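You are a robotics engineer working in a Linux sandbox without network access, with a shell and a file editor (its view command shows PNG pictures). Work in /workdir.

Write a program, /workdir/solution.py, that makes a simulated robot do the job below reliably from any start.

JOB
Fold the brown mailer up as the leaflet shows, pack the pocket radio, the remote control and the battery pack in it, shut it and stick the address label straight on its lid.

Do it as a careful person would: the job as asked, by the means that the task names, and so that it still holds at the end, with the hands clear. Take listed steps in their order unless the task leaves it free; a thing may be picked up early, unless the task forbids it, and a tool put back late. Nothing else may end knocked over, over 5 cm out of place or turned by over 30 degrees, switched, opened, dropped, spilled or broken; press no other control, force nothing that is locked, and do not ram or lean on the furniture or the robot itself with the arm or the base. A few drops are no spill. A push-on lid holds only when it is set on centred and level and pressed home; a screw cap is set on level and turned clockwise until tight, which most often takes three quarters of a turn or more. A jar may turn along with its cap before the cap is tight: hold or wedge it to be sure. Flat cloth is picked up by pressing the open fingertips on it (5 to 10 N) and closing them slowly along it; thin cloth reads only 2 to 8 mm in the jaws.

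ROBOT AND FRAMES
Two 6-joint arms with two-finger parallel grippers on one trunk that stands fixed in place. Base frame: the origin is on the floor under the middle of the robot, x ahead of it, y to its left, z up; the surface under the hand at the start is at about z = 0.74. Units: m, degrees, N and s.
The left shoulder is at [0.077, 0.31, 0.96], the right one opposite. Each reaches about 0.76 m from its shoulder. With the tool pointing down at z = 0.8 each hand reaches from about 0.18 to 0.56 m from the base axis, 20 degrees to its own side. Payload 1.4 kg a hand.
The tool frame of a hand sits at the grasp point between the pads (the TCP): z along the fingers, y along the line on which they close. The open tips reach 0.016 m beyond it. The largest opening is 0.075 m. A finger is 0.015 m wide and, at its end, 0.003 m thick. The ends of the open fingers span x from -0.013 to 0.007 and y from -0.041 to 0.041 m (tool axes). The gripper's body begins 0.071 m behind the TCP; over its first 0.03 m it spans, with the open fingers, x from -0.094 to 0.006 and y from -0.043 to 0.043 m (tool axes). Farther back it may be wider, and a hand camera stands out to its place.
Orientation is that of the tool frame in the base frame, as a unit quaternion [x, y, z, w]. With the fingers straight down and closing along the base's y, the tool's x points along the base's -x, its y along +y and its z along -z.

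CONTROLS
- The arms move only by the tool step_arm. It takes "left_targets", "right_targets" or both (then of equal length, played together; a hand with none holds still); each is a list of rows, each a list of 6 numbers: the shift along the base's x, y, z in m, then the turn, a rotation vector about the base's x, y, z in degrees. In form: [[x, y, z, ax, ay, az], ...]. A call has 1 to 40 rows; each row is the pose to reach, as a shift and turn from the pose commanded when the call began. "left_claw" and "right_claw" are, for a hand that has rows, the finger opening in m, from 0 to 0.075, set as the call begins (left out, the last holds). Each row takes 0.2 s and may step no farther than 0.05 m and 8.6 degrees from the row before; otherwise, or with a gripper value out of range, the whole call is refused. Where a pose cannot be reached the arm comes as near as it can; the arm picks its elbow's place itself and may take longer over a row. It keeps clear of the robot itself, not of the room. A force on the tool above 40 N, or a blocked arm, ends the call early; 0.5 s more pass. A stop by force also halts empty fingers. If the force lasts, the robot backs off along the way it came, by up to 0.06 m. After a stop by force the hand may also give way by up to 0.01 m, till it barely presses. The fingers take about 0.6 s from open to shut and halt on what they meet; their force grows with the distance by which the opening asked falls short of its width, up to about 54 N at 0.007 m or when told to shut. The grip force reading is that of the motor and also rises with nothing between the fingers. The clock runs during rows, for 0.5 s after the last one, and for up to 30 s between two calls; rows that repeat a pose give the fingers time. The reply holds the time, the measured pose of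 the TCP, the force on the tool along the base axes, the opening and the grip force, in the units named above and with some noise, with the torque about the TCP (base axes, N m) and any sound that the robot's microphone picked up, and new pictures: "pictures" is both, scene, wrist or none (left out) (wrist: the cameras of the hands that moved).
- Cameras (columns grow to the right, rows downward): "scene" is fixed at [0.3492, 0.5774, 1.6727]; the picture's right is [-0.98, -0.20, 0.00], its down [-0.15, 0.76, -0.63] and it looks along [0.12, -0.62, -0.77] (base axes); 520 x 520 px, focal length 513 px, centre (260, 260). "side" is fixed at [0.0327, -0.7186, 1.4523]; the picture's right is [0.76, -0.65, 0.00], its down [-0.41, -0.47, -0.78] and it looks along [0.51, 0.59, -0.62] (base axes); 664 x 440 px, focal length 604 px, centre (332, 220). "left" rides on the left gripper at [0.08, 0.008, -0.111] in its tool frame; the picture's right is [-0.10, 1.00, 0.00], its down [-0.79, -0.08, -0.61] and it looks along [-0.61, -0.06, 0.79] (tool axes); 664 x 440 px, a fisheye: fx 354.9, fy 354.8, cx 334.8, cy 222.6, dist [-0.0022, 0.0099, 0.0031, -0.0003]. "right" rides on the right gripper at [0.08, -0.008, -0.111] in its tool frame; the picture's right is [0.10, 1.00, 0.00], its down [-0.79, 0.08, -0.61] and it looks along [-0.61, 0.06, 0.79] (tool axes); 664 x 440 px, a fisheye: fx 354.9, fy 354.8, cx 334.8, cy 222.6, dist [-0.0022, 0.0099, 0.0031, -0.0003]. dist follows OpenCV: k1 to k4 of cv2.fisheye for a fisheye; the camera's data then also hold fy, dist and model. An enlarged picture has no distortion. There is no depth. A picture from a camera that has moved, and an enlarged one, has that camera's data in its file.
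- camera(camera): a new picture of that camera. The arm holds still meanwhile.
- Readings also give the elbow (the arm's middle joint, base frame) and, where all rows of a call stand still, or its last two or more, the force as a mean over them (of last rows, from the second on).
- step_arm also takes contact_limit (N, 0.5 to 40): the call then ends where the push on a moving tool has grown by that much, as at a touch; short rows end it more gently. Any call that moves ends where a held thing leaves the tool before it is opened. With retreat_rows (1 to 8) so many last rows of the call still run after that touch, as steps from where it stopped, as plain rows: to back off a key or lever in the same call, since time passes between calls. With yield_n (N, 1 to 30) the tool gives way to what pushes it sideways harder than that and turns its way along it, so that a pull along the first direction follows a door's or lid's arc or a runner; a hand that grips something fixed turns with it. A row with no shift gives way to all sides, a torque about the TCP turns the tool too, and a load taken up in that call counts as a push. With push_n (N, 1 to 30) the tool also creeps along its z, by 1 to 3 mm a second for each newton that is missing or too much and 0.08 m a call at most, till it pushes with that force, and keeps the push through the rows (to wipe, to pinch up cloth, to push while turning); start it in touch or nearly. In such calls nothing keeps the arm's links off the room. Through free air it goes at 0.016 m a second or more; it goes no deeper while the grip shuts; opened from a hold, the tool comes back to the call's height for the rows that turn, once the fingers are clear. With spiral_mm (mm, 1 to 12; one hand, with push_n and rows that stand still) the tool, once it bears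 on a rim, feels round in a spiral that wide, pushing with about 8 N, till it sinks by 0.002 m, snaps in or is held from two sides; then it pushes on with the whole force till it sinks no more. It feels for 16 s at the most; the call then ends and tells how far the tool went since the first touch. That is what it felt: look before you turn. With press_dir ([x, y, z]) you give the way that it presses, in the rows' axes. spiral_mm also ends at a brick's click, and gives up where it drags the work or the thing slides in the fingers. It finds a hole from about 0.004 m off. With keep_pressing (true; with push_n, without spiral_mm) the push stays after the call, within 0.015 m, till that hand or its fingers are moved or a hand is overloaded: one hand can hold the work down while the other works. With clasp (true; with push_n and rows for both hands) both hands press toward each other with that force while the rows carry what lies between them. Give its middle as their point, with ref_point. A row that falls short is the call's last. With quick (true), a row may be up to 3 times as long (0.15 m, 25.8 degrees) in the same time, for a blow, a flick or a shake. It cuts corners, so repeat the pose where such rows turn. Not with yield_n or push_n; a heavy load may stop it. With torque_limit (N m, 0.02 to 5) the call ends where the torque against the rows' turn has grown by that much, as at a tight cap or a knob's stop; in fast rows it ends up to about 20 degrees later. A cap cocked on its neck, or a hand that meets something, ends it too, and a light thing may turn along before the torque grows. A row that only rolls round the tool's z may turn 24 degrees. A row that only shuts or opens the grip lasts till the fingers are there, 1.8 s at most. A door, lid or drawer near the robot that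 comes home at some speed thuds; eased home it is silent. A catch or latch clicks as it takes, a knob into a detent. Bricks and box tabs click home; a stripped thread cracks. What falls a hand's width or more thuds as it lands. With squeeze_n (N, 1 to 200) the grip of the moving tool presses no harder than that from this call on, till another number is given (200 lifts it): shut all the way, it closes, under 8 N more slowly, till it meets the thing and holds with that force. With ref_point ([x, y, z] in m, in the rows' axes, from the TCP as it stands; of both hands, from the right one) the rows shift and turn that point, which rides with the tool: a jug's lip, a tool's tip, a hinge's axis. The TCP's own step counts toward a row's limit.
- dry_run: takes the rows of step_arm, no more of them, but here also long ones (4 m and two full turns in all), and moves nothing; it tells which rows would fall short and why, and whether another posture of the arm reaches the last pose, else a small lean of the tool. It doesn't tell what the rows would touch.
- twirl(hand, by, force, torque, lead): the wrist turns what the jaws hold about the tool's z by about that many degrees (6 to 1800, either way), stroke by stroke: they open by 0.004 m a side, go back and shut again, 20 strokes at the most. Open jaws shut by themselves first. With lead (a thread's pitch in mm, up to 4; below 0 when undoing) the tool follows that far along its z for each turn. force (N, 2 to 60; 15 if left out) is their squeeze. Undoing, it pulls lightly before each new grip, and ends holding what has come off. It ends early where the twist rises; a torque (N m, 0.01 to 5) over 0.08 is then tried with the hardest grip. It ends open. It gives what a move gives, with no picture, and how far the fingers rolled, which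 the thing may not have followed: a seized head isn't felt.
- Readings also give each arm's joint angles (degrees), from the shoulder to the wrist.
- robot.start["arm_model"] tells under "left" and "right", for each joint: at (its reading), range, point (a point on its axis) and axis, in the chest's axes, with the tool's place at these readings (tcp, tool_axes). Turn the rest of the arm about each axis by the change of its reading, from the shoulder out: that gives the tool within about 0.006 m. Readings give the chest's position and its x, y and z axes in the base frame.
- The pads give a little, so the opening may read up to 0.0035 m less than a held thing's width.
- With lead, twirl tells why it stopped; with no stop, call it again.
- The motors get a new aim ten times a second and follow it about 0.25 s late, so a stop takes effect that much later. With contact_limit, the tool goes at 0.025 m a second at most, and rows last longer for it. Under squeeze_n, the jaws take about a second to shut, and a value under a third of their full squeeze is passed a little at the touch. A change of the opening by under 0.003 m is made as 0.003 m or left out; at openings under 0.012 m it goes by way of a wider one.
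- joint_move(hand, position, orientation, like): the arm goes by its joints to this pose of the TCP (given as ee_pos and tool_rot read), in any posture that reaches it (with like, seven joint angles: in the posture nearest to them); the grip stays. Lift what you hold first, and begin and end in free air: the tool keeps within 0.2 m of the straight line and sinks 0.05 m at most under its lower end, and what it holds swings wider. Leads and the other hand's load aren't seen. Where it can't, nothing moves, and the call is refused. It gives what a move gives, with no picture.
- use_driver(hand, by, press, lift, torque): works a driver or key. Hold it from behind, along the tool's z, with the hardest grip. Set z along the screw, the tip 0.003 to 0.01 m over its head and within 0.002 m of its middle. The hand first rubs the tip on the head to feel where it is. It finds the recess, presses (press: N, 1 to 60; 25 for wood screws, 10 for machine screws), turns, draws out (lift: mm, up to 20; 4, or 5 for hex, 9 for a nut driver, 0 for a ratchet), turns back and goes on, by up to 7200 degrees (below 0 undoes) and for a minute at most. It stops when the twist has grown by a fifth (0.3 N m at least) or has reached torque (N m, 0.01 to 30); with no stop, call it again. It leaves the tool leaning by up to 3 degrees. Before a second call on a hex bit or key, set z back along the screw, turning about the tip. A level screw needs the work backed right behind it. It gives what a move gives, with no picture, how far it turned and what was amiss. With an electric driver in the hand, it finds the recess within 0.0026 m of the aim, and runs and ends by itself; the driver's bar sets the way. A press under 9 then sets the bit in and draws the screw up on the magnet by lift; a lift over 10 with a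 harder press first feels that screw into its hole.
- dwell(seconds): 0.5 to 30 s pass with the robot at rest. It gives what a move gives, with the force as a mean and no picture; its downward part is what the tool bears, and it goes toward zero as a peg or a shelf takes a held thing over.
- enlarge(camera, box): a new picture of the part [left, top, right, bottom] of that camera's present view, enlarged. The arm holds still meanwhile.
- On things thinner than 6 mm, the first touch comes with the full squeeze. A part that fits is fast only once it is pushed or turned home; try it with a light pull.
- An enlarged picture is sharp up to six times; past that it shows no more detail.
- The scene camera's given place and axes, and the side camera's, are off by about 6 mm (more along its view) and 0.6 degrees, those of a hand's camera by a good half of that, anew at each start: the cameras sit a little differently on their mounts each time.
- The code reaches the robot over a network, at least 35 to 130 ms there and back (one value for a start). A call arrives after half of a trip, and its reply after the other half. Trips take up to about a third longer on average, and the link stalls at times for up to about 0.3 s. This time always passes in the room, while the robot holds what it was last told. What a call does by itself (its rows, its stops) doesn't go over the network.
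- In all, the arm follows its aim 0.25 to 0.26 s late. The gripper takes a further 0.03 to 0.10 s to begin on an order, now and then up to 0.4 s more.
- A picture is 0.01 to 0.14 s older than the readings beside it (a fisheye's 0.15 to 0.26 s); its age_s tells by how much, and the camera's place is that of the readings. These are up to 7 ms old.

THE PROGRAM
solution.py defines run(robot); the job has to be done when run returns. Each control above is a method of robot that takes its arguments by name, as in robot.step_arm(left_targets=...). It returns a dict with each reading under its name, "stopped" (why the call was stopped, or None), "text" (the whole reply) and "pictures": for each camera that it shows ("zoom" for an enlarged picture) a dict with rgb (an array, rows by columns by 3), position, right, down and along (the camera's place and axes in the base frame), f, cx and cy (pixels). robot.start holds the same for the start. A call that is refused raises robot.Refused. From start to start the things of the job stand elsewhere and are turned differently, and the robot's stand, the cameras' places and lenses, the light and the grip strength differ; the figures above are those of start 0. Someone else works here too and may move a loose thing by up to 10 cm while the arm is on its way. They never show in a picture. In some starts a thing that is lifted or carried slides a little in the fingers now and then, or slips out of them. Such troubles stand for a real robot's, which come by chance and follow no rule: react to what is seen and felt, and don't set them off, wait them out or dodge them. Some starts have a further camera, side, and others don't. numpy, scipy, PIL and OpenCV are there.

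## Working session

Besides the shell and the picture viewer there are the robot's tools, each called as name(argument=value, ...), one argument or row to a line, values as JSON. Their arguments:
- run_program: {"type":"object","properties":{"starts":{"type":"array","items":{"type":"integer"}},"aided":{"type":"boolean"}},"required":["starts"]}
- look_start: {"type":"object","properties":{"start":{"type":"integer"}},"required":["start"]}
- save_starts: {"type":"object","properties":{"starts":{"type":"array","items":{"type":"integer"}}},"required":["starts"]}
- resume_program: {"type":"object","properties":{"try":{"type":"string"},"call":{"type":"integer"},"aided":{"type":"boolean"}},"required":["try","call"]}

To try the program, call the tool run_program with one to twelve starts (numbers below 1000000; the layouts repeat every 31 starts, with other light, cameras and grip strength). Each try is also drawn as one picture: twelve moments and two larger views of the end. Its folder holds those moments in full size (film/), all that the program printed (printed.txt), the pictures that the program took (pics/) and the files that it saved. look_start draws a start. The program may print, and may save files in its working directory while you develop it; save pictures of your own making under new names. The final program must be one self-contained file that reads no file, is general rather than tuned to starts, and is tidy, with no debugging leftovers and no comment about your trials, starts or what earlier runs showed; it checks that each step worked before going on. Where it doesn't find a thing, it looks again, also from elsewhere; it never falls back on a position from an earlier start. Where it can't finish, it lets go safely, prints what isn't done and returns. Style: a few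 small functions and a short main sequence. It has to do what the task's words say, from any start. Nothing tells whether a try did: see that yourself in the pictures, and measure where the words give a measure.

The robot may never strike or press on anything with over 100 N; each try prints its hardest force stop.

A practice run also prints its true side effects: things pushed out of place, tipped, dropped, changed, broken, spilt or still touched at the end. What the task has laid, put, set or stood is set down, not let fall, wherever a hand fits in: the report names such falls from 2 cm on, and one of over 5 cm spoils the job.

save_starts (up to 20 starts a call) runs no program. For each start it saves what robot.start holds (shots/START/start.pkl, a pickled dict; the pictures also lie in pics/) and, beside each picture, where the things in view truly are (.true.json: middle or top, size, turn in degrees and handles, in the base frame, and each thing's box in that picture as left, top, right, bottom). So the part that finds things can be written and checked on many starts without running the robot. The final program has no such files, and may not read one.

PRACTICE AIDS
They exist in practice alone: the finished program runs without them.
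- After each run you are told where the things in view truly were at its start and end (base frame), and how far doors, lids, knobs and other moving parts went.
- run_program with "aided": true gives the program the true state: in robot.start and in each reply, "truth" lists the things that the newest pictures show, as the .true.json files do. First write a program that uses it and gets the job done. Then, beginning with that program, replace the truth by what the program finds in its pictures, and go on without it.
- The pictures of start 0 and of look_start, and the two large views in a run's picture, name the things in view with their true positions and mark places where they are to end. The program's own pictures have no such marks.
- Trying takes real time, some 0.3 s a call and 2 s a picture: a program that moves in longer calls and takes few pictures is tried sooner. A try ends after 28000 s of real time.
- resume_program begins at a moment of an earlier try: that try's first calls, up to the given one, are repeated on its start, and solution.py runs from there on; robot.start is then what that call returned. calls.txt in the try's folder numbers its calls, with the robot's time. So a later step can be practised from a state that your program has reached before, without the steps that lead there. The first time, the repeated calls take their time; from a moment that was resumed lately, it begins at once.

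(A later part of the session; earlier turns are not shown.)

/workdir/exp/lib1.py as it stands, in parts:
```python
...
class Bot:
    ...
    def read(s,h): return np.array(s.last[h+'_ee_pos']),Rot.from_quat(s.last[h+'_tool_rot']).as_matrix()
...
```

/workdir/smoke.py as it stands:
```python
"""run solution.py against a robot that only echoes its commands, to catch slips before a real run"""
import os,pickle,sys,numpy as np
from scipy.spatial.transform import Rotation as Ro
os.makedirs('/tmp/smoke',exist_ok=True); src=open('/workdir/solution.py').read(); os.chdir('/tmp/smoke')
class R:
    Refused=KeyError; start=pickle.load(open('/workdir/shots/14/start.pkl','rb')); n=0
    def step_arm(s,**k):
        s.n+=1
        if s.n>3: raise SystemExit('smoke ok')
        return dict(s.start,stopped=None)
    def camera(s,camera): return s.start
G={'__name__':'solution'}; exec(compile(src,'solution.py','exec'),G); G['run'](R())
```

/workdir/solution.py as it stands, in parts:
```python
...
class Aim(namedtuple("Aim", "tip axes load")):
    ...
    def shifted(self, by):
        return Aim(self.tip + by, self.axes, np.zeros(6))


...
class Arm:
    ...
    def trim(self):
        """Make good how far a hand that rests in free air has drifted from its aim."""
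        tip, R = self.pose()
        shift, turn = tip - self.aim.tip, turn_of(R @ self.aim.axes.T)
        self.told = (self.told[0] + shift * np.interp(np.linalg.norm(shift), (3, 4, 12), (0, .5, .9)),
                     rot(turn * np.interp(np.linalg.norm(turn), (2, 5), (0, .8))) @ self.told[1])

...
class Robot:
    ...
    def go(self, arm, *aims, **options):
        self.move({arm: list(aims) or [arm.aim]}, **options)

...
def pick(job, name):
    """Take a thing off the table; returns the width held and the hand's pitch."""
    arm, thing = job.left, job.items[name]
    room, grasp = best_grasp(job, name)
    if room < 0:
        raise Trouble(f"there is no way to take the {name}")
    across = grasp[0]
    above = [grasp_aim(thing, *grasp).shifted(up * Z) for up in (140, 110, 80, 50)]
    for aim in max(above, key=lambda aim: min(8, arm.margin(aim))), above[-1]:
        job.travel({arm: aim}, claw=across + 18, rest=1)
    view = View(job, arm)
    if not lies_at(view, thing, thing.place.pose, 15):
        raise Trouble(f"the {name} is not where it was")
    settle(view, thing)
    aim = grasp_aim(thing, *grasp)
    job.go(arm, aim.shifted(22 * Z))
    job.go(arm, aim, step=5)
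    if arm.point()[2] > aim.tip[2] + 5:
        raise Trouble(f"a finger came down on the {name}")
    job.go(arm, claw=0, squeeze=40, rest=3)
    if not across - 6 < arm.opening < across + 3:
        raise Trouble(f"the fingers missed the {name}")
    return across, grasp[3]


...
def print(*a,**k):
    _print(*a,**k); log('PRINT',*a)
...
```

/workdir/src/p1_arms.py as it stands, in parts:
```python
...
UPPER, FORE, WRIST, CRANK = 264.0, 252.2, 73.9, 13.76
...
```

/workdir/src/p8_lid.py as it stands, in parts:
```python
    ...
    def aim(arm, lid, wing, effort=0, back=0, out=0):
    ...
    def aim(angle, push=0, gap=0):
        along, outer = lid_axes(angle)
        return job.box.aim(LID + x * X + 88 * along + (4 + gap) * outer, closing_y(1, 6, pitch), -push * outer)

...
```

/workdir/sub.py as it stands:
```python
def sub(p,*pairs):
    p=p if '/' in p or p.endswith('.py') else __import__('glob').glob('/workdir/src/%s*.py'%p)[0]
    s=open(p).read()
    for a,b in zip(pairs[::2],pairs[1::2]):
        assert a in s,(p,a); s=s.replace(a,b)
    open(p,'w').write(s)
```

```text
truly, parts that move: brown mailer front wall turns from 90 (shut) to 0 (open) degrees: 0 at the start, -1.1 to 160.4 on the way, 89.3 at the end; brown mailer right front ear turns from 90 (shut) to 0 (open) degrees: -0 at the start, -69.8 to 163.5 on the way, 89.5 at the end; brown mailer right outer wall turns from 90 (shut) to 0 (open) degrees: -0 at the start, -0 to 90.4 on the way, 89.6 at the end; brown mailer left front ear turns from 90 (shut) to 0 (open) degrees: -0 at the start, -75.5 to 165.1 on the way, 89.5 at the end; brown mailer back wall turns from 90 (shut) to 0 (open) degrees: -0 at the start, -0.1 to 108.6 on the way, 91.1 at the end; brown mailer right wall top turns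 from 90 (shut) to 0 (open) degrees: 0 at the start, -1.1 to 99.2 on the way, 87.7 at the end; brown mailer left outer wall turns from 90 (shut) to 0 (open) degrees: -0 at the start, -0 to 90.4 on the way, 89.6 at the end; brown mailer left inner wall turns from 90 (shut) to 0 (open) degrees: 0 at the start, 0 to 107.7 on the way, 94.3 at the end
pack: the pocket radio slipped from the fingers
all done 516 calls

start 206: the program ran to its end; ended at 904 s after 518 calls; force stops 0; side effects: none; picture: runs/148_start206/film.png
truly, at the start (base frame, m): brown mailer middle [0.478, 0.022, 0.741], turned -96.0 degrees; pocket radio middle [0.449, 0.329, 0.748], turned -86.0 degrees; brown mailer inside top [0.482, 0.022, 0.743], turned -96.0 degrees; remote control middle [0.535, 0.375, 0.748], turned -94.0 degrees; battery pack middle [0.598, 0.262, 0.748], turned -115.0 degrees; address label middle [0.592, -0.3, 0.815], turned -103.0 degrees; brown mailer right front ear middle [0.379, -0.087, 0.741], turned to -0.0 degrees (shut 90.0, open 0.0); brown mailer front wall middle [0.391, 0.032, 0.741], turned to 0.0 degrees (shut 90.0, open 0.0); brown mailer right outer wall middle [0.464, -0.11, 0.741], turned to -0.0 degrees (shut 90.0, open 0.0); brown mailer right wall top middle [0.46, -0.147, 0.741], turned to 0.0 degrees (shut 90.0, open 0.0); brown mailer right inner wall middle [0.456, -0.183, 0.741], turned to 0.0 degrees (shut 90.0, open 0.0); brown mailer right back ear middle [0.551, -0.105, 0.741], turned to 0.0 degrees (shut 90.0, open 0.0); brown mailer left front ear middle [0.405, 0.15, 0.741], turned to -0.0 degrees (shut 90.0, open 0.0); brown mailer back wall middle [0.566, 0.013, 0.741], turned to -0.0 degrees (shut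 90.0, open 0.0); brown mailer left outer wall middle [0.492, 0.154, 0.741], turned to -0.0 degrees (shut 90.0, open 0.0); brown mailer right lid wing middle [0.639, -0.108, 0.741], turned to 0.0 degrees (shut 90.0, open 0.0)
truly, at the end (base frame, m): address label middle [0.43, -0.017, 0.809], turned -72.0 degrees; brown mailer left wall top middle [0.397, 0.09, 0.81], turned to 85.7 degrees (shut 90.0, open 0.0); brown mailer right wall top middle [0.456, -0.092, 0.81], turned to 84.3 degrees (shut 90.0, open 0.0); brown mailer left outer wall middle [0.396, 0.093, 0.776], turned to 89.6 degrees (shut 90.0, open 0.0); brown mailer left lid wing middle [0.401, 0.083, 0.782], turned to 89.1 degrees (shut 90.0, open 0.0); brown mailer left inner wall middle [0.398, 0.086, 0.777], turned to 93.7 degrees (shut 90.0, open 0.0); brown mailer right outer wall middle [0.457, -0.095, 0.776], turned to 89.6 degrees (shut 90.0, open 0.0); brown mailer right lid wing middle [0.455, -0.084, 0.782], turned to 89.1 degrees (shut 90.0, open 0.0); brown mailer right inner wall middle [0.454, -0.088, 0.777], turned to 95.1 degrees (shut 90.0, open 0.0); brown mailer lid middle [0.427, -0.001, 0.807], turned to 91.4 degrees (shut 90.0, open 0.0); brown mailer front wall middle [0.374, -0.018, 0.775], turned to 89.3 degrees (shut 90.0, open 0.0); brown mailer tuck flap middle [0.377, -0.017, 0.774], turned to 88.2 degrees (shut 90.0, open 0.0); brown mailer back wall middle [0.477, 0.015, 0.776], turned to 91.1 degrees (shut 90.0, open 0.0); label feeder middle [0.629, -0.309, 0.777], turned -103.0 degrees; duster middle [0.595, -0.572, 0.761], its own corners [[0.671, -0.52, 0.741], [0.676, -0.598, 0.741], [0.52, -0.607, 0.741], [0.624, -0.53, 0.768]], 23% lying open
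truly, parts that move: brown mailer right front ear turns from 90 (shut) to 0 (open) degrees: -0 at the start, -72.9 to 163.9 on the way, 89.5 at the end; brown mailer front wall turns from 90 (shut) to 0 (open) degrees: 0 at the start, -3.1 to 161 on the way, 89.3 at the end; brown mailer right outer wall turns from 90 (shut) to 0 (open) degrees: -0 at the start, -0 to 90.4 on the way, 89.6 at the end; brown mailer right wall top turns from 90 (shut) to 0 (open) degrees: 0 at the start, -0.4 to 99.6 on the way, 84.3 at the end; brown mailer right inner wall turns from 90 (shut) to 0 (open) degrees: 0 at the start, -0.3 to 110.6 on the way, 95.1 at the end; brown mailer right back ear turns from 90 (shut) to 0 (open) degrees: 0 at the start, 0 to 149.4 on the way, 89.5 at the end; brown mailer left front ear turns from 90 (shut) to 0 (open) degrees: -0 at the start, -77.5 to 165 on the way, 89.5 at the end; brown mailer back wall turns from 90 (shut) to 0 (open) degrees: -0 at the start, -1.2 to 110.4 on the way, 91.1 at the end
pack: the fingers missed the remote control
all done 514 calls

start 207: the program ran to its end; ended at 866 s after 490 calls; force stops 0; side effects: none; picture: runs/148_start207/film.png
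truly, at the start (base frame, m): brown mailer middle [0.374, -0.118, 0.741], turned -71.0 degrees; pocket radio middle [0.354, 0.218, 0.748], turned -90.0 degrees; brown mailer inside top [0.378, -0.116, 0.743], turned -71.0 degrees; remote control middle [0.426, 0.28, 0.748], turned -96.0 degrees; battery pack middle [0.515, 0.176, 0.748], turned -67.0 degrees; address label middle [0.429, -0.439, 0.815], turned -69.0 degrees; brown mailer right front ear middle [0.331, -0.258, 0.741], turned to -0.0 degrees (shut 90.0, open 0.0); brown mailer right outer wall middle [0.418, -0.243, 0.741], turned to -0.0 degrees (shut 90.0, open 0.0); brown mailer right wall top middle [0.43, -0.278, 0.741], turned to 0.0 degrees (shut 90.0, open 0.0); brown mailer front wall middle [0.291, -0.147, 0.741], turned to 0.0 degrees (shut 90.0, open 0.0); brown mailer right inner wall middle [0.442, -0.313, 0.741], turned to 0.0 degrees (shut 90.0, open 0.0); brown mailer right back ear middle [0.495, -0.201, 0.741], turned to 0.0 degrees (shut 90.0, open 0.0); brown mailer back wall middle [0.457, -0.089, 0.741], turned to -0.0 degrees (shut 90.0, open 0.0); label feeder middle [0.464, -0.426, 0.777], turned -69.0 degrees; brown mailer right lid wing middle [0.575, -0.166, 0.741], turned to 0.0 degrees (shut 90.0, open 0.0); brown mailer left front ear middle [0.253, -0.034, 0.741], turned to -0.0 degrees (shut 90.0, open 0.0)
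truly, at the end (base frame, m): address label middle [0.439, -0.013, 0.809], turned -70.0 degrees; brown mailer left wall top middle [0.399, 0.093, 0.81], turned to 85.5 degrees (shut 90.0, open 0.0); brown mailer right wall top middle [0.464, -0.086, 0.81], turned to 85.2 degrees (shut 90.0, open 0.0); brown mailer left outer wall middle [0.398, 0.096, 0.776], turned to 89.6 degrees (shut 90.0, open 0.0); brown mailer left lid wing middle [0.403, 0.086, 0.782], turned to 89.1 degrees (shut 90.0, open 0.0); brown mailer left inner wall middle [0.4, 0.089, 0.777], turned to 93.9 degrees (shut 90.0, open 0.0); brown mailer right outer wall middle [0.465, -0.089, 0.776], turned to 89.6 degrees (shut 90.0, open 0.0); brown mailer right lid wing middle [0.463, -0.078, 0.782], turned to 89.1 degrees (shut 90.0, open 0.0); brown mailer right inner wall middle [0.463, -0.082, 0.777], turned to 94.1 degrees (shut 90.0, open 0.0); brown mailer lid middle [0.432, 0.004, 0.807], turned to 91.5 degrees (shut 90.0, open 0.0); brown mailer front wall middle [0.38, -0.015, 0.775], turned to 89.3 degrees (shut 90.0, open 0.0); brown mailer tuck flap middle [0.383, -0.014, 0.774], turned to 88.2 degrees (shut 90.0, open 0.0); brown mailer back wall middle [0.482, 0.022, 0.776], turned to 91.1 degrees (shut 90.0, open 0.0); label feeder middle [0.464, -0.426, 0.777], turned -69.0 degrees; teal shorts middle [0.589, 0.509, 0.776], its own corners (two of the hem, then the upper outer ends) [[0.539, 0.521, 0.741], [0.545, 0.403, 0.741], [0.655, 0.391, 0.744], [0.677, 0.54, 0.742]], the middle of its top edge [0.609, 0.433, 0.741], 18% lying open; mailer leaflet middle [0.827, -0.081, 0.873], turned -88.0 degrees
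truly, parts that move: brown mailer right front ear turns from 90 (shut) to 0 (open) degrees: -0 at the start, -69.4 to 164.1 on the way, 89.5 at the end; brown mailer right outer wall turns from 90 (shut) to 0 (open) degrees: -0 at the start, -0 to 90.4 on the way, 89.6 at the end; brown mailer right wall top turns from 90 (shut) to 0 (open) degrees: 0 at the start, -0.6 to 99.5 on the way, 85.2 at the end; brown mailer front wall turns from 90 (shut) to 0 (open) degrees: 0 at the start, -2.8 to 160.6 on the way, 89.3 at the end; brown mailer right inner wall turns from 90 (shut) to 0 (open) degrees: 0 at the start, -0.4 to 111.1 on the way, 94.1 at the end; brown mailer right back ear turns from 90 (shut) to 0 (open) degrees: 0 at the start, 0 to 148.6 on the way, 89.5 at the end; brown mailer back wall turns from 90 (shut) to 0 (open) degrees: -0 at the start, -0.1 to 110.4 on the way, 91.1 at the end; brown mailer right lid wing turns from 90 (shut) to 0 (open) degrees: 0 at the start, 0 to 100.9 on the way, 89.1 at the end
all done 486 calls
```

```bash
cd /workdir && ./s 148
```

```text
== 148_start201 503
    adla[16. -1. 69.]-2 pora[ 3. 7. 11.]+1 reco[-5. 6. 27.]+0 bapa[-1. 10. 42.]+0
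== 148_start202 489
    adla[22. -1. 69.]-1 pora[-1. 5. 11.]+0 reco[ 3. 5. 27.]+1 bapa[-2. 7. 42.]-1
== 148_start203 507
#358  pack: a finger came down on the battery pack
    adla[21. -6. 69.]-1 pora[ 1. 8. 11.]+0 reco[-2. 6. 27.]-1 bapa[ 3. 9. 42.]-89
== 148_start204 501
    adla[19. -3. 69.]-1 pora[ 0. 7. 11.]+0 reco[-1. 7. 27.]+1 bapa[-3. 7. 42.]+0
== 148_start205 516
#304  pack: the pocket radio slipped from the fingers
    adla[18. -0. 69.]+0 pora[-10. 7. 11.]+2 reco[-5. 5. 27.]+1 bapa[-6. 10. 42.]+1
== 148_start206 514
#333  pack: the fingers missed the remote control
    adla[16. -1. 69.]+0 pora[-7. 8. 11.]+0 reco[-4. 10. 27.]+1 bapa[-4. 5. 42.]-88
== 148_start207 486
    adla[18. 2. 69.]+0 pora[-2. 8. 11.]+0 reco[-1. 7. 27.]+0 bapa[-1. 8. 42.]+0
== 148_start93 531
#327  pack: the fingers missed the pocket radio
    adla[18. -0. 69.]-1 pora[-7. 6. 11.]+0 reco[-2. 6. 27.]+1 bapa[ 3. 7. 42.]+85
== 148_start95 503
    adla[20. 2. 69.]-1 pora[-4. 4. 11.]+1 reco[-2. 4. 27.]+2 bapa[ 2. 8. 42.]-89
== 148_start99 505
    adla[19. 2. 69.]-1 pora[-1. 6. 11.]+1 reco[-2. 4. 27.]+1 bapa[-1. 8. 42.]+1
```

```bash
cd /workdir && for a in "203 350 366" "205 294 312" "206 325 341" "93 318 335"; do set -- $a; echo == $1; W=140 ./lg 148_start$1 $2 $3 | grep -v "withdraw" | sed 's/ fr=.*//'; done
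```

```text
== 203
 #352 t582 find:861 L[-245 207 148]>[-244 204 151] o75.0 f[0 2 -2] s4 
NEAR 31 spot_in:846 True [0.8 1.1] -95 m0.43
FIND 32 1 battery pack [620.8 289.3 -95.4] [-3.2 0.3 -1.4]
 #354 t584 pick:1499 L[-207 286 144]>[-207 286 141] o70.0 f[2 6 -4] s10 
 #355 t586 pick:1499 L[-207 286 54]>[-207 286 45] o70.0 f[1 3 -2] s3 
 #357 t587 pick:1505 L[-208 286 26]>[-207 288 33] o70.0 f[3 6 -7] s7 
 #358 t588 pick:1506 L[-208 286 4]>[-208 286 12] o70.0 f[2 6 -7] s2 
PRINT pack: a finger came down on the battery pack
 #365 t599 L[-192 31 150]>[-194 32 157] o75.0 f[6 1 -6] s5 R[163 -104 150]>[163 -101 151] o74.4 f[0 0 0] s2 
LOOK 33 #367 m0.93 0.3s [454.1 -21.8 -64.1] > [453.8 -22.1 -64.] err [-4.2 -3.1 -0.]
== 205
 #294 t516 find:861 L[-438 29 171]>[-437 28 170] o75.1 f[0 0 0] s1 
NEAR 22 spot_in:846 True [-1.8 1.7] -75 m0.65
FIND 23 1 pocket radio [272. 391. -75.] [-5. 5. -1.]
 #296 t520 pick:1499 L[-430 69 143]>[-429 70 141] o72.1 f[0 0 -1] s1 
 #297 t522 pick:1499 L[-430 69 53]>[-430 69 52] o72.1 f[0 0 0] s1 
 #299 t522 pick:1505 L[-429 67 25]>[-427 64 25] o72.1 f[0 0 -2] s0 
 #300 t524 pick:1506 L[-429 67 3]>[-427 65 3] o72.1 f[0 1 -3] s2 
 #301 t526 pick:1509 L[-429 67 3]>[-426 64 2] o53.5 f[0 0 -1] s3 
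 #302 t527 carry:1525 L[-429 67 28]>[-425 67 30] o54.0 f[0 1 -3] s4 
 #304 t530 carry:1525 L[-290 130 36]>[-288 130 36] o46.7 f[0 0 -1] s5 
 #304 t530 carry:1525 L[-290 130 36]>[-288 130 36] o46.7 f[0 0 -1] s5 
PRINT pack: the pocket radio slipped from the fingers
 #310 t540 L[-190 35 150]>[-191 35 150] o74.5 f[0 0 0] s2 R[165 -100 150]>[164 -102 149] o74.8 f[0 0 0] s2 
LOOK 24 #312 m0.91 0.3s [397.5 -26.3 -64.1] > [398. -26.3 -64.2] err [-5. -0.3 -0.2]
== 206
 #326 t550 find:861 L[-345 185 170]>[-345 186 172] o74.5 f[0 1 -3] s3 
NEAR 27 spot_in:846 True [-1.6 1.3] -95 m0.80
FIND 28 1 remote control [536.9 375.3 -95.3] [1.9 0.3 -1.3]
 #328 t554 pick:1499 L[-324 245 83]>[-324 246 85] o56.3 f[0 1 -3] s4 
 #329 t555 pick:1499 L[-324 245 53]>[-324 246 55] o56.3 f[0 0 -1] s3 
 #331 t556 pick:1505 L[-324 238 25]>[-323 242 30] o56.3 f[0 0 -3] s2 
 #332 t558 pick:1506 L[-324 238 3]>[-323 239 4] o56.3 f[0 1 -3] s2 
 #333 t560 pick:1509 L[-324 238 3]>[-322 238 1] o0.0 f[0 0 0] s2 
PRINT pack: the fingers missed the remote control
 #338 t569 L[-192 29 150]>[-193 30 151] o74.5 f[2 0 -1] s3 R[164 -104 150]>[165 -101 151] o74.9 f[0 0 -1] s3 
LOOK 29 #340 m0.92 0.3s [455. -22.2 -64.5] > [455.5 -22.2 -64.6] err [1.5 -1.2 0.4]
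 #341 t572 find:861 L[-347 176 170]>[-348 178 172] o74.5 f[0 1 -2] s2 
NEAR 29 spot_in:846 True [-10.8 95.2] -91 m0.75
FIND 30 1 remote control [520.3 467.5 -91.2] [3.3 0.5 -1.2]
== 93
 #320 t559 find:861 L[-224 70 171]>[-224 69 172] o74.7 f[0 0 0] s1 
NEAR 25 spot_in:846 True [0.4 2.2] -95 m0.65
FIND 26 1 pocket radio [407.7 203.7 -94.8] [0.7 -5.3 -0.8]
 #322 t563 pick:1499 L[-202 106 148]>[-203 106 147] o71.7 f[0 0 1] s3 
 #323 t565 pick:1499 L[-202 106 58]>[-202 107 58] o71.7 f[0 0 -1] s2 
 #325 t566 pick:1505 L[-206 104 30]>[-207 103 30] o71.7 f[1 0 -1] s2 
 #326 t567 pick:1506 L[-206 104 8]>[-207 103 8] o71.7 f[0 0 -1] s2 
 #327 t571 pick:1509 L[-206 104 8]>[-208 102 7] o0.0 f[0 0 -1] s1 
PRINT pack: the fingers missed the pocket radio
 #333 t581 L[-190 36 150]>[-190 36 150] o74.8 f[1 0 0] s2 R[165 -101 150]>[164 -100 152] o74.9 f[0 0 0] s1 
LOOK 27 #335 m0.93 0.3s [401.5 -24.5 -63.8] > [401.8 -23.9 -63.6] err [-4.2 -7.9 -0.6]
```

```bash
cd /workdir && cat > e.py <<'E'
from sub import sub
sub('p7','''    job.go(arm, aim.shifted(22 * Z))
''','''    job.go(arm, aim.shifted(22 * Z), rest=1)
    arm.trim()
''')
E
python3 e.py; cat src/p8_lid.py; ./b; python3 -m pyflakes solution.py; awk 'length>135' solution.py | wc -l; awk '{print length}' solution.py | sort -n | tail -3
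```

```text
# ---------------------------------------------------------------- the lid

LID, WINGS = vec(0, 54, 69.5), ("left wing", "right wing")


def lid_axes(angle):
    """Directions along the lid or its flap, away from the hinge, and out of its outer face."""
    return vec(0, -sin(angle), cos(angle)), vec(0, cos(angle), sin(angle))


def fold_wings(job):
    """Pinch both wings, turn them in, and lower the lid by them until the side walls keep them folded."""
    lid, start = job.fold["lid"] - 1, {arm: job.fold[arm.name + " wing"] for arm in job.arms}

    def aim(arm, lid, wing, effort=0, back=0, out=0):
        along, outer = lid_axes(lid)
        span = arm.side * X * cos(wing) - outer * sin(wing)
        z, x = -along * cos(28) - span * sin(28), span * cos(28) - along * sin(28)
        torque = np.radians(.085 * lid * X - .094 * wing * arm.side * along)
        apart = spin(1, arm.side * wing / 12)
        return job.box.aim(LID + arm.side * (87.3 + out) * X + 71 * along + 44 * span - back * z, apart @ axes(z, np.cross(z, x)),
                           -1.5 * effort * Z, effort * torque)

    job.travel({arm: aim(arm, lid, start[arm], back=60, out=40) for arm in job.arms}, claw=40)
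    job.both(lambda arm: [aim(arm, lid, start[arm], back=45), aim(arm, lid, start[arm])], step=15)
    job.both(lambda arm: [arm.aim], claw=0, squeeze=25, rest=5)
    if min(arm.opening for arm in job.arms) < 1:
        raise Trouble("the fingers missed a wing")
    job.both(lambda arm: [aim(arm, lid, wing, 1) for wing in np.linspace(start[arm], 96, 9)], rest=1)
    job.both(lambda arm: [aim(arm, angle, 96, 1) for angle in np.linspace(lid, 49, 10)], step=8, rest=12)
    job.both(lambda arm: [aim(arm, angle, wing) for angle, wing in np.linspace((49, 96), (29, 90), 5)], step=8, rest=1)
    job.both(lambda arm: [arm.aim], claw=24, rest=2)
    job.both(lambda arm: [aim(arm, 29, 90, back=40), aim(arm, 29, 90, back=50, out=70)], step=15)
    for name in WINGS:
        job.expect(name, 86, 0)
    check_lid(job, (27, job.fold["flap"]), arms=job.arms)


def check_lid(job, *states, arms=()):
    """Step back and see in which of these states (angles of lid and flap) the lid is, and that its wings are in."""
    folds = [{"lid": lid, "flap": flap} for lid, flap in states]
    for name, angle in folds[0].items():
        job.expect(name, angle, 10)
    job.step_back(*arms or [job.right], claw=75)
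    job.look(*arms or [job.right], or_else=folds[1:] + [dict.fromkeys(WINGS, 55) | {"lid": 12}])
    if min(job.fold[name] for name in WINGS) < 70:
        raise Trouble("a wing sprang out of the mailer")


def come_over(job, aim, claw=0):
    """Bring the right hand in from its side, clear of the lid's edge."""
    job.travel({job.right: aim.shifted(job.box.axes @ (150, 0, 20))}, claw=claw)
    job.go(job.right, aim.shifted(20 * Z), aim)


def press_lid(job, stages, x, pitch):
    """Push the lid down with the shut right fingers, through stages of its angle and the force on it."""
    def aim(angle, push=0, gap=0):
        along, outer = lid_axes(angle)
        return job.box.aim(LID + x * X + 88 * along + (4 + gap) * outer, closing_y(1, 6, pitch), -push * outer)

    come_over(job, aim(job.fold["lid"], gap=25))
    job.go(job.right, *[aim(*stage) for stage in stages], step=8, rest=10)
    job.go(job.right, *[aim(angle) for angle in np.linspace(stages[-1][0], 60, 4)], aim(58, gap=25), step=12)
    job.go(job.right, job.box.aim((130, -5, 165), closing_y(1, 6, pitch)))


class Backstop:
    """The left fingers behind the back wall, which take up what the right ones push."""

    def __init__(self, job):
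        self.job = job
        if job.tip(job.left)[2] > 70:
            job.travel({job.left: self.aim(90, 130, x=-140)}, claw=0)
            job.go(job.left, self.aim(88, 110), self.aim(80, 85), self.aim(72, 50), step=25)
        job.go(job.left, self.aim(), step=5)

    def aim(self, y=58, z=50, push=0, x=0):
        return self.job.box.aim((x, y, z), closing_y(-1, np.interp(z, (50, 110), (-14, -7)), -44), -push * Y)

    def push(self, *aims, step=5, rest=1, **options):
        job = self.job
        pushes = [max(0, aim.load[:3] @ job.box.axes @ Y - .7) for aim in aims]
        job.move({job.right: list(aims), job.left: [self.aim(push=push) for push in pushes]}, step=step, rest=rest, **options)

    def leave(self):
        self.job.go(self.job.left, self.aim(75), self.aim(88, 100, x=-50), self.aim(75, 140, x=-200), step=25)


def on_flap(job, lid, flap, radius, tool, gap, push=0, drag=0, x=-4, at=(0, 0, 0)):
    """Aim for a point of the right fingers on the outer face of the tuck flap."""
    along, outer = lid_axes(lid + flap)
    return job.box.aim(LID + x * X + 105 * lid_axes(lid)[0] + radius * along + gap * outer, tool, drag * along - push * outer, at=at)


def crease_flap(job):
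    """Bear on the flap with the lid down until its crease gives, then push its end in under the lid."""
    def on_face(lid, flap, push=0, gap=3):
        return on_flap(job, lid, flap, 50, closing_y(1, 14, -25), gap, push)

    def at_end(y, z, push=0):
        return job.box.aim((-4, y, z), closing_y(1, 20, -22), (0, push, -push / 10))

    if job.fold["lid"] < 52:
        press_lid(job, [(angle, (angle - 28) / 20) for angle in np.linspace(job.fold["lid"], 87, 8)], 8, -35)
        check_lid(job, (62, job.fold["flap"]))
    stop = Backstop(job)
    come_over(job, on_face(job.fold["lid"], job.fold["flap"], gap=25))
    stop.push(*[on_face(*stage) for stage in ((job.fold["lid"], job.fold["flap"]), (70, 2, 1), (80, 4, 2), (88, 8, 3),
                                              (88, 20, 4), (88, 32, 5), (87, 46, 6))], step=8, rest=8)
    stop.push(on_face(88, 22), on_face(70, 22), on_face(60, 20, gap=15), at_end(-125, 150), step=12)
    stop.push(at_end(-125, 98), at_end(-108, 98), step=15)
    stop.push(at_end(-100, 94, 5), at_end(-88, 86, 6), at_end(-72, 80, 5.5), at_end(-56, 78, 5), at_end(-42, 78, 4.5),
              at_end(-34, 78, 4.5), rest=8)
    stop.push(at_end(-50, 80, 2), at_end(-75, 95), at_end(-105, 125), step=12)
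    job.go(job.right, job.right.aim.shifted(job.box.axes @ (130, 0, 25)))
    check_lid(job, (39, 63), (58, 25))
    if job.fold["flap"] < 50:
        raise Trouble("the flap would not fold")


def tuck_flap(job):
    """With one finger on the flap and the other over the lid, steer the flap's end inside the front wall."""
    def aim(lid, flap, push=0, drag=0, gap=1.4):
        return on_flap(job, lid, flap, 34, closing_y(1, 28, -35), gap, push, drag, 12, (5, 20, 0))

    def low(y, z, push=0, down=0):
        return job.box.aim((8, y, z), closing_y(1, 22, -35), (0, push, -down))

    stop, lid, flap = Backstop(job), job.fold["lid"], job.fold["flap"]
    come_over(job, aim(lid, flap - 13, gap=26), 40)
    stop.push(aim(lid, flap - 5, gap=7), step=12)
    stop.push(aim(lid, flap), aim((lid + 41) / 2, flap + 12, 2), aim(41, 90, 3.5, -1), aim(43, 105, 4.5), aim(45, 120, 5))
    stop.push(aim(55, 120, 5, 1.5), aim(64, 116, 4, 2), low(-26, 82, 2.5, 5), rest=3)
    stop.push(low(-25, 88), claw={job.right: 66}, step=12, rest=3)
    job.go(job.right, low(-32, 108), low(-40, 150), low(-40, 160).shifted(job.box.axes @ (130, 0, 0)), step=20)
    check_lid(job, (67, 105), (50, 72))
    if job.fold["flap"] < 85:
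        raise Trouble("the flap did not go in")
    stop.leave()


def shut(job):
    """Fold the wings in, crease and tuck the flap, and press the lid home."""
    if min(job.fold[name] for name in WINGS) < 70:
        shift_box(job, (max(415, job.edge + 75), 0, -90))
        fold_wings(job)
    if job.fold["flap"] < 50:
        crease_flap(job)
    if job.fold["flap"] < 85:
        tuck_flap(job)
    press_lid(job, [(job.fold["lid"], 0), (80, 2), (90, 3), (90, 10)], 0, -25)
    check_lid(job, (91, 89), (62, 105), (50, 65), arms=job.arms)
    if job.fold["lid"] < 86:
        raise Trouble("the lid does not stay shut")
    job.expect("lid", 91, 0)
    job.expect("flap", 89, 0)


# ---------------------------------------------------------------- the label

PEEL = (10, 0), (20, 2), (25, 10), (25, 20), (25, 35), (15, 55), (0, 100)      # tilt and lift
LABEL_SPOT = vec(20, 0, 70.5)


def corner_aim(job, arm, pitch, tilt=0, up=0, back=0):
    """Aim for the fingers at the label's free corner, tilted about a line across the label."""
    turn = spin(1, -arm.side * tilt)
    return job.label.place.aim(turn @ (22 * arm.side, -29 - back, 5.5) + (20 * arm.side, 0, 75 + up),
                               turn @ closing_y(-arm.side, 68, pitch))


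def laying_aim(place, arm, pitch, up=0, back=0):
    """Aim that lays a label, held by its corner, on a place."""
    return place.aim((42 * arm.side, -32 - back, 8.5 + up), closing_y(-arm.side, 60, pitch))


def label_place(job):
    return Place(*job.box.base(LABEL_SPOT)[:2], job.fold["yaw"], TABLE + LABEL_SPOT[2])


def plan_label(job):
    """The hand and its pitch that peel the label most easily, and where the mailer should lie for them."""
    def peeling_room(arm, pitch):
        aims = [corner_aim(job, arm, pitch, *stage) for stage in ((0, 0, 24), (0, 70, 24), *PEEL[2::2])]
        return min(25, headroom(job, arm, aims, 36, "feeder")) - abs(pitch - 20) / 5 + 3 * arm.side

    def laying_room(pose):
        place = Place(*pose, TABLE + LABEL_SPOT[2])
        aims = [laying_aim(place, arm, pitch, *shift) for shift in ((0, 32), (0, 0), (90, 0))]
        card = job.mailer.posed(job.fold | state_at(pose))[0]
        room = min(headroom(job, arm, aims, 8), clearance(arm, corner_aim(job, arm, pitch, 0, 0, 24), 36, card))
        return min(25, room) - np.abs(pose - vec(425, 0, -90)).sum() / 10

    arm, pitch = max(product(job.arms, range(-10, 51, 10)), key=lambda choice: peeling_room(*choice))
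    return arm, pitch, max(product((430, 455), range(-30, 91, 30), -90 + arm.side * vec(10, 20, 30)), key=laying_room)


def peel_label(job, arm, pitch):
    """Pinch the corner that stands off the feeder and peel the label off from that end."""
    aim, other = partial(corner_aim, job, arm, pitch), job.other(arm)
    job.travel({other: Place(300, -500 * other.side, -90).aim(220 * Z, closing_x(1))})
    job.travel({arm: aim(0, 70, 24)}, claw=36, rest=1)
    before = job.label.place.pose
    match = fit(job.label, [View(job, arm)], dict(x=6, y=6, z=6, yaw=3), (.5, .1), (12, 8, 5, 4, 3))
    if match < .55 or abs(job.label.place.pose - before).max() > 16:
        raise Trouble("the label is not where it was")
    job.go(arm, aim(0, -3, 24), step=15, rest=1)
    arm.trim()
    job.go(arm, aim(0, -3), step=8)
    job.go(arm, aim(), claw=0, squeeze=200, rest=5)
    for stage in PEEL:
        job.go(arm, aim(*stage), step=4, turn=4, rest=2)
        if arm.force()[2] > 7 or arm.opening > 1.5:
            job.go(arm, aim(), step=6)
            raise Trouble("the label would not peel off")


def label_on_lid(job, arm):
    return lies_at(View(job, arm), Sheet.plain("white", 100, 91, LABEL_SPOT[2]), label_place(job).pose, 25)


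def dab(job, arm, spots):
    """Press on one spot of the label after another, and stay on the last; wiping would drag the mailer along."""
    aims = [label_place(job).aim((*spot, 0), closing_y(arm.side, -5, -38), (0, 0, -8)) for spot in spots]
    job.travel({arm: aims[0].shifted(50 * Z)}, claw=0)
    path = [stage for aim in aims for stage in (aim.shifted(10 * Z), aim.slack(), aim, aim, aim.slack(), aim.shifted(10 * Z))]
    job.go(arm, *path[:-2], step=20, rest=1)


def lift_off(job, arm):
    job.go(arm, arm.aim.slack(), arm.aim.shifted(40 * Z), step=15)
    job.review()


def lay_label(job):
    """Bring the label to the lid and lower it once, since it sticks at a touch; pin it and let it go."""
    if label_on_lid(job, job.left):
        return
    find(job, job.right, {"address label": job.label}, job.label.place.pose[:2])
    arm, pitch, place = plan_label(job)
    other = job.other(arm)
    job.review()
    shift_box(job, place)
    peel_label(job, arm, pitch)

    def held(*shift):
        return laying_aim(label_place(job), arm, pitch, *shift)

    job.travel({arm: held(120, 20)})
    job.step_back(other)
    job.look(other)
    job.travel({arm: held(85)}, rest=4)
    job.go(arm, held(), step=5, rest=2)
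    if not label_on_lid(job, other):
        raise Trouble("the label is not on the lid")
    dab(job, other, [(arm.side * x, y) for x, y in ((-38, 30), (-38, -10), (-8, 30))])
    job.go(arm, claw=8, rest=5)
    job.go(arm, held(0, 32), step=4)
    job.go(arm, held(40, 32), held(80))
    lift_off(job, other)


def press_label(job):
    """Press the label on all over, toward the corner by which it was held."""
    arm = job.left if job.fold["yaw"] > -90 else job.right
    dab(job, arm, [(-arm.side * x, y) for x in range(-40, 41, 20) for y in (34, 0, -34)])
    lift_off(job, arm)
    if not label_on_lid(job, arm):
        raise Trouble("the label is not on the lid")
1902 solution.py
2
135
138
139
python3.13: No module named pyflakes
```

View /workdir/runs/148_start203/film.png

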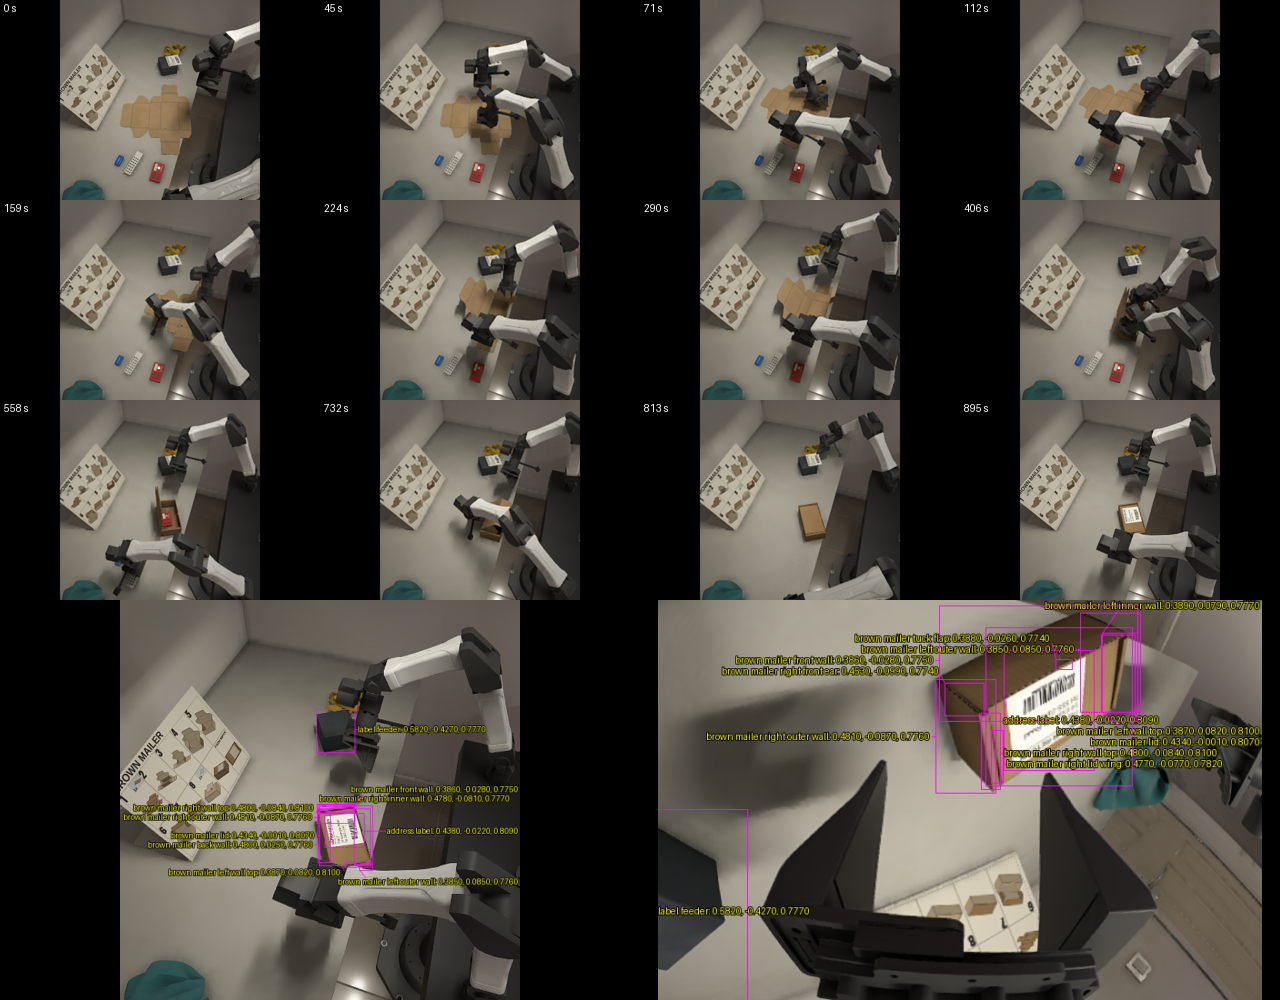

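```bash
cd /workdir && grep -h '^END' runs/1[3-4][0-9]_start*/log.txt | grep -o 'adla\[[^]]*\][+-][0-9]*' | sed 's/adla\[ *//; s/\]/ /' | awk '$3<72{print $1,$2,$4}' | python3 -c "
import sys,numpy as np
A=np.array([[float(x) for x in l.split()] for l in sys.stdin]); print(len(A),A.mean(0),A.std(0)); print(sorted(A[:,1])); print(sorted(A[:,2])); print(sorted(A[:,0]))"
cat > unused.py <<'E'
import ast,re,collections
src=open('solution.py').read(); T=ast.parse(src)
words=collections.Counter(re.findall(r'[A-Za-z_]\w*',re.sub(r'""".*?"""|#[^\n]*','',src,flags=re.S)))
for n in ast.walk(T):
    if isinstance(n,(ast.FunctionDef,ast.ClassDef)) and words[n.name]<2: print('def',n.name)
    if isinstance(n,(ast.Import,ast.ImportFrom)):
        for a in n.names:
            if words[(a.asname or a.name)]<2: print('import',a.name)
    if isinstance(n,ast.Attribute) and isinstance(n.ctx,ast.Store) and not any(isinstance(m,ast.Attribute) and m.attr==n.attr and isinstance(m.ctx,ast.Load) for m in ast.walk(T)): print('attr',n.attr)
    if isinstance(n,ast.FunctionDef):
        loads={m.id for m in ast.walk(n) if isinstance(m,ast.Name) and isinstance(m.ctx,ast.Load)}
        for m in ast.walk(n):
            if isinstance(m,ast.Name) and isinstance(m.ctx,ast.Store) and m.id not in loads and m.id!='_': print('local',n.name,m.id)
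        for a in n.args.args:
            if a.arg not in loads and a.arg not in('self','cls'): print('arg',n.name,a.arg)
for n in T.body:
    if isinstance(n,ast.Assign):
        for m in ast.walk(n):
            if isinstance(m,ast.Name) and isinstance(m.ctx,ast.Store) and words[m.id]<2: print('const',m.id)
E
python3 unused.py; grep -n '#' solution.py | grep -v -- '-----' | cut -c1-160
```

```text
45 [18.64444444  0.         -0.62222222] [2.28186625 2.36643191 0.67622774]
[np.float64(-6.0), np.float64(-5.0), np.float64(-5.0), np.float64(-4.0), np.float64(-3.0), np.float64(-3.0), np.float64(-2.0), np.float64(-2.0), np.float64(-2.0), np.float64(-1.0), np.float64(-1.0), np.float64(-1.0), np.float64(-1.0), np.float64(-1.0), np.float64(-1.0), np.float64(0.0), np.float64(0.0), np.float64(0.0), np.float64(-0.0), np.float64(-0.0), np.float64(0.0), np.float64(-0.0), np.float64(-0.0), np.float64(0.0), np.float64(-0.0), np.float64(-0.0), np.float64(-0.0), np.float64(-0.0), np.float64(1.0), np.float64(1.0), np.float64(1.0), np.float64(1.0), np.float64(1.0), np.float64(1.0), np.float64(2.0), np.float64(2.0), np.float64(2.0), np.float64(2.0), np.float64(2.0), np.float64(2.0), np.float64(3.0), np.float64(3.0), np.float64(4.0), np.float64(5.0), np.float64(5.0)]
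[np.float64(-2.0), np.float64(-2.0), np.float64(-2.0), np.float64(-2.0), np.float64(-1.0), np.float64(-1.0), np.float64(-1.0), np.float64(-1.0), np.float64(-1.0), np.float64(-1.0), np.float64(-1.0), np.float64(-1.0), np.float64(-1.0), np.float64(-1.0), np.float64(-1.0), np.float64(-1.0), np.float64(-1.0), np.float64(-1.0), np.float64(-1.0), np.float64(-1.0), np.float64(-1.0), np.float64(-1.0), np.float64(-1.0), np.float64(-1.0), np.float64(-1.0), np.float64(0.0), np.float64(0.0), np.float64(0.0), np.float64(0.0), np.float64(0.0), np.float64(0.0), np.float64(0.0), np.float64(0.0), np.float64(0.0), np.float64(0.0), np.float64(0.0), np.float64(0.0), np.float64(0.0), np.float64(0.0), np.float64(0.0), np.float64(0.0), np.float64(0.0), np.float64(0.0), np.float64(0.0), np.float64(1.0)]
[np.float64(11.0), np.float64(15.0), np.float64(16.0), np.float64(16.0), np.float64(16.0), np.float64(16.0), np.float64(17.0), np.float64(17.0), np.float64(17.0), np.float64(17.0), np.float64(17.0), np.float64(17.0), np.float64(17.0), np.float64(17.0), np.float64(18.0), np.float64(18.0), np.float64(18.0), np.float64(18.0), np.float64(18.0), np.float64(18.0), np.float64(18.0), np.float64(18.0), np.float64(18.0), np.float64(19.0), np.float64(19.0), np.float64(19.0), np.float64(19.0), np.float64(19.0), np.float64(19.0), np.float64(20.0), np.float64(20.0), np.float64(20.0), np.float64(20.0), np.float64(20.0), np.float64(21.0), np.float64(21.0), np.float64(21.0), np.float64(21.0), np.float64(21.0), np.float64(21.0), np.float64(21.0), np.float64(22.0), np.float64(22.0), np.float64(23.0), np.float64(23.0)]
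def run
112:STIFFNESS = vec(80, 80, 80, 20, 12, 10)           # N m / rad
113:FRICTION = vec(.41, .6, .48, .35, .4, .3)         # how far a link trails its command
114:MOST_OFFSET = .086                                # m along any axis; with much more, the arm counts as blocked
115:PLAY = vec(.19, 0, 0, 0, 0, 0)                    # the part of that which the readings miss
116:SAG = vec(0, .2, .15, 2.85, 0, 0)                 # unread bending under the arm's weight
118:HAND = vec(44.4, 0, 182.2)                        # from the wrist to the fingertips
119:TIP = vec(0, 0, 16)                               # from the TCP to the fingertips
438:CHROMA = {"brown": (.145, .23), "red": (.85, .03), "blue": (-.42, -.47)}    # log R/G, log G/B, against the table
634:SEEN_TIPS = np.array([[4, -39.2, -1], [4, 39.2, -1]])    # ends of the open fingers as a camera shows them
1739:PEEL = (10, 0), (20, 2), (25, 10), (25, 20), (25, 35), (15, 55), (0, 100)      # tilt and lift
1880:STEPS = {       # each step, with the states in which trouble may leave the mailer
```

```bash
cd /workdir && cat > e.py <<'E'
from sub import sub
sub('p1','''MOST_OFFSET = .086                                # m along any axis; with much more, the arm counts as blocked
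''','','''UPPER, FORE, WRIST''','''MOST_OFFSET = .086                                # m along any axis; with much more, the arm counts as blocked
UPPER, FORE, WRIST''')
E
python3 e.py; sed -n 108,122p src/p1_arms.py; ./b && python3 smoke.py | tail -1
```

```text
# ---------------------------------------------------------------- arms

JOINT_RANGE = np.array([[-148, 173], [-88, 118], [2, 175], [-88, 88], [2, 178], [-118, 118]])
STIFFNESS = vec(80, 80, 80, 20, 12, 10)           # N m / rad
FRICTION = vec(.41, .6, .48, .35, .4, .3)         # how far a link trails its command
PLAY = vec(.19, 0, 0, 0, 0, 0)                    # the part of that which the readings miss
SAG = vec(0, .2, .15, 2.85, 0, 0)                 # unread bending under the arm's weight
MOST_OFFSET = .086                                # m along any axis; with much more, the arm counts as blocked
UPPER, FORE, WRIST, CRANK = 264.0, 252.2, 73.9, 13.76
HAND = vec(44.4, 0, 182.2)                        # from the wrist to the fingertips
TIP = vec(0, 0, 16)                               # from the TCP to the fingertips
SHORTFALL = r"short by ([\d.]+) m and ([\d.]+) degrees"


1902 solution.pysmoke ok
```

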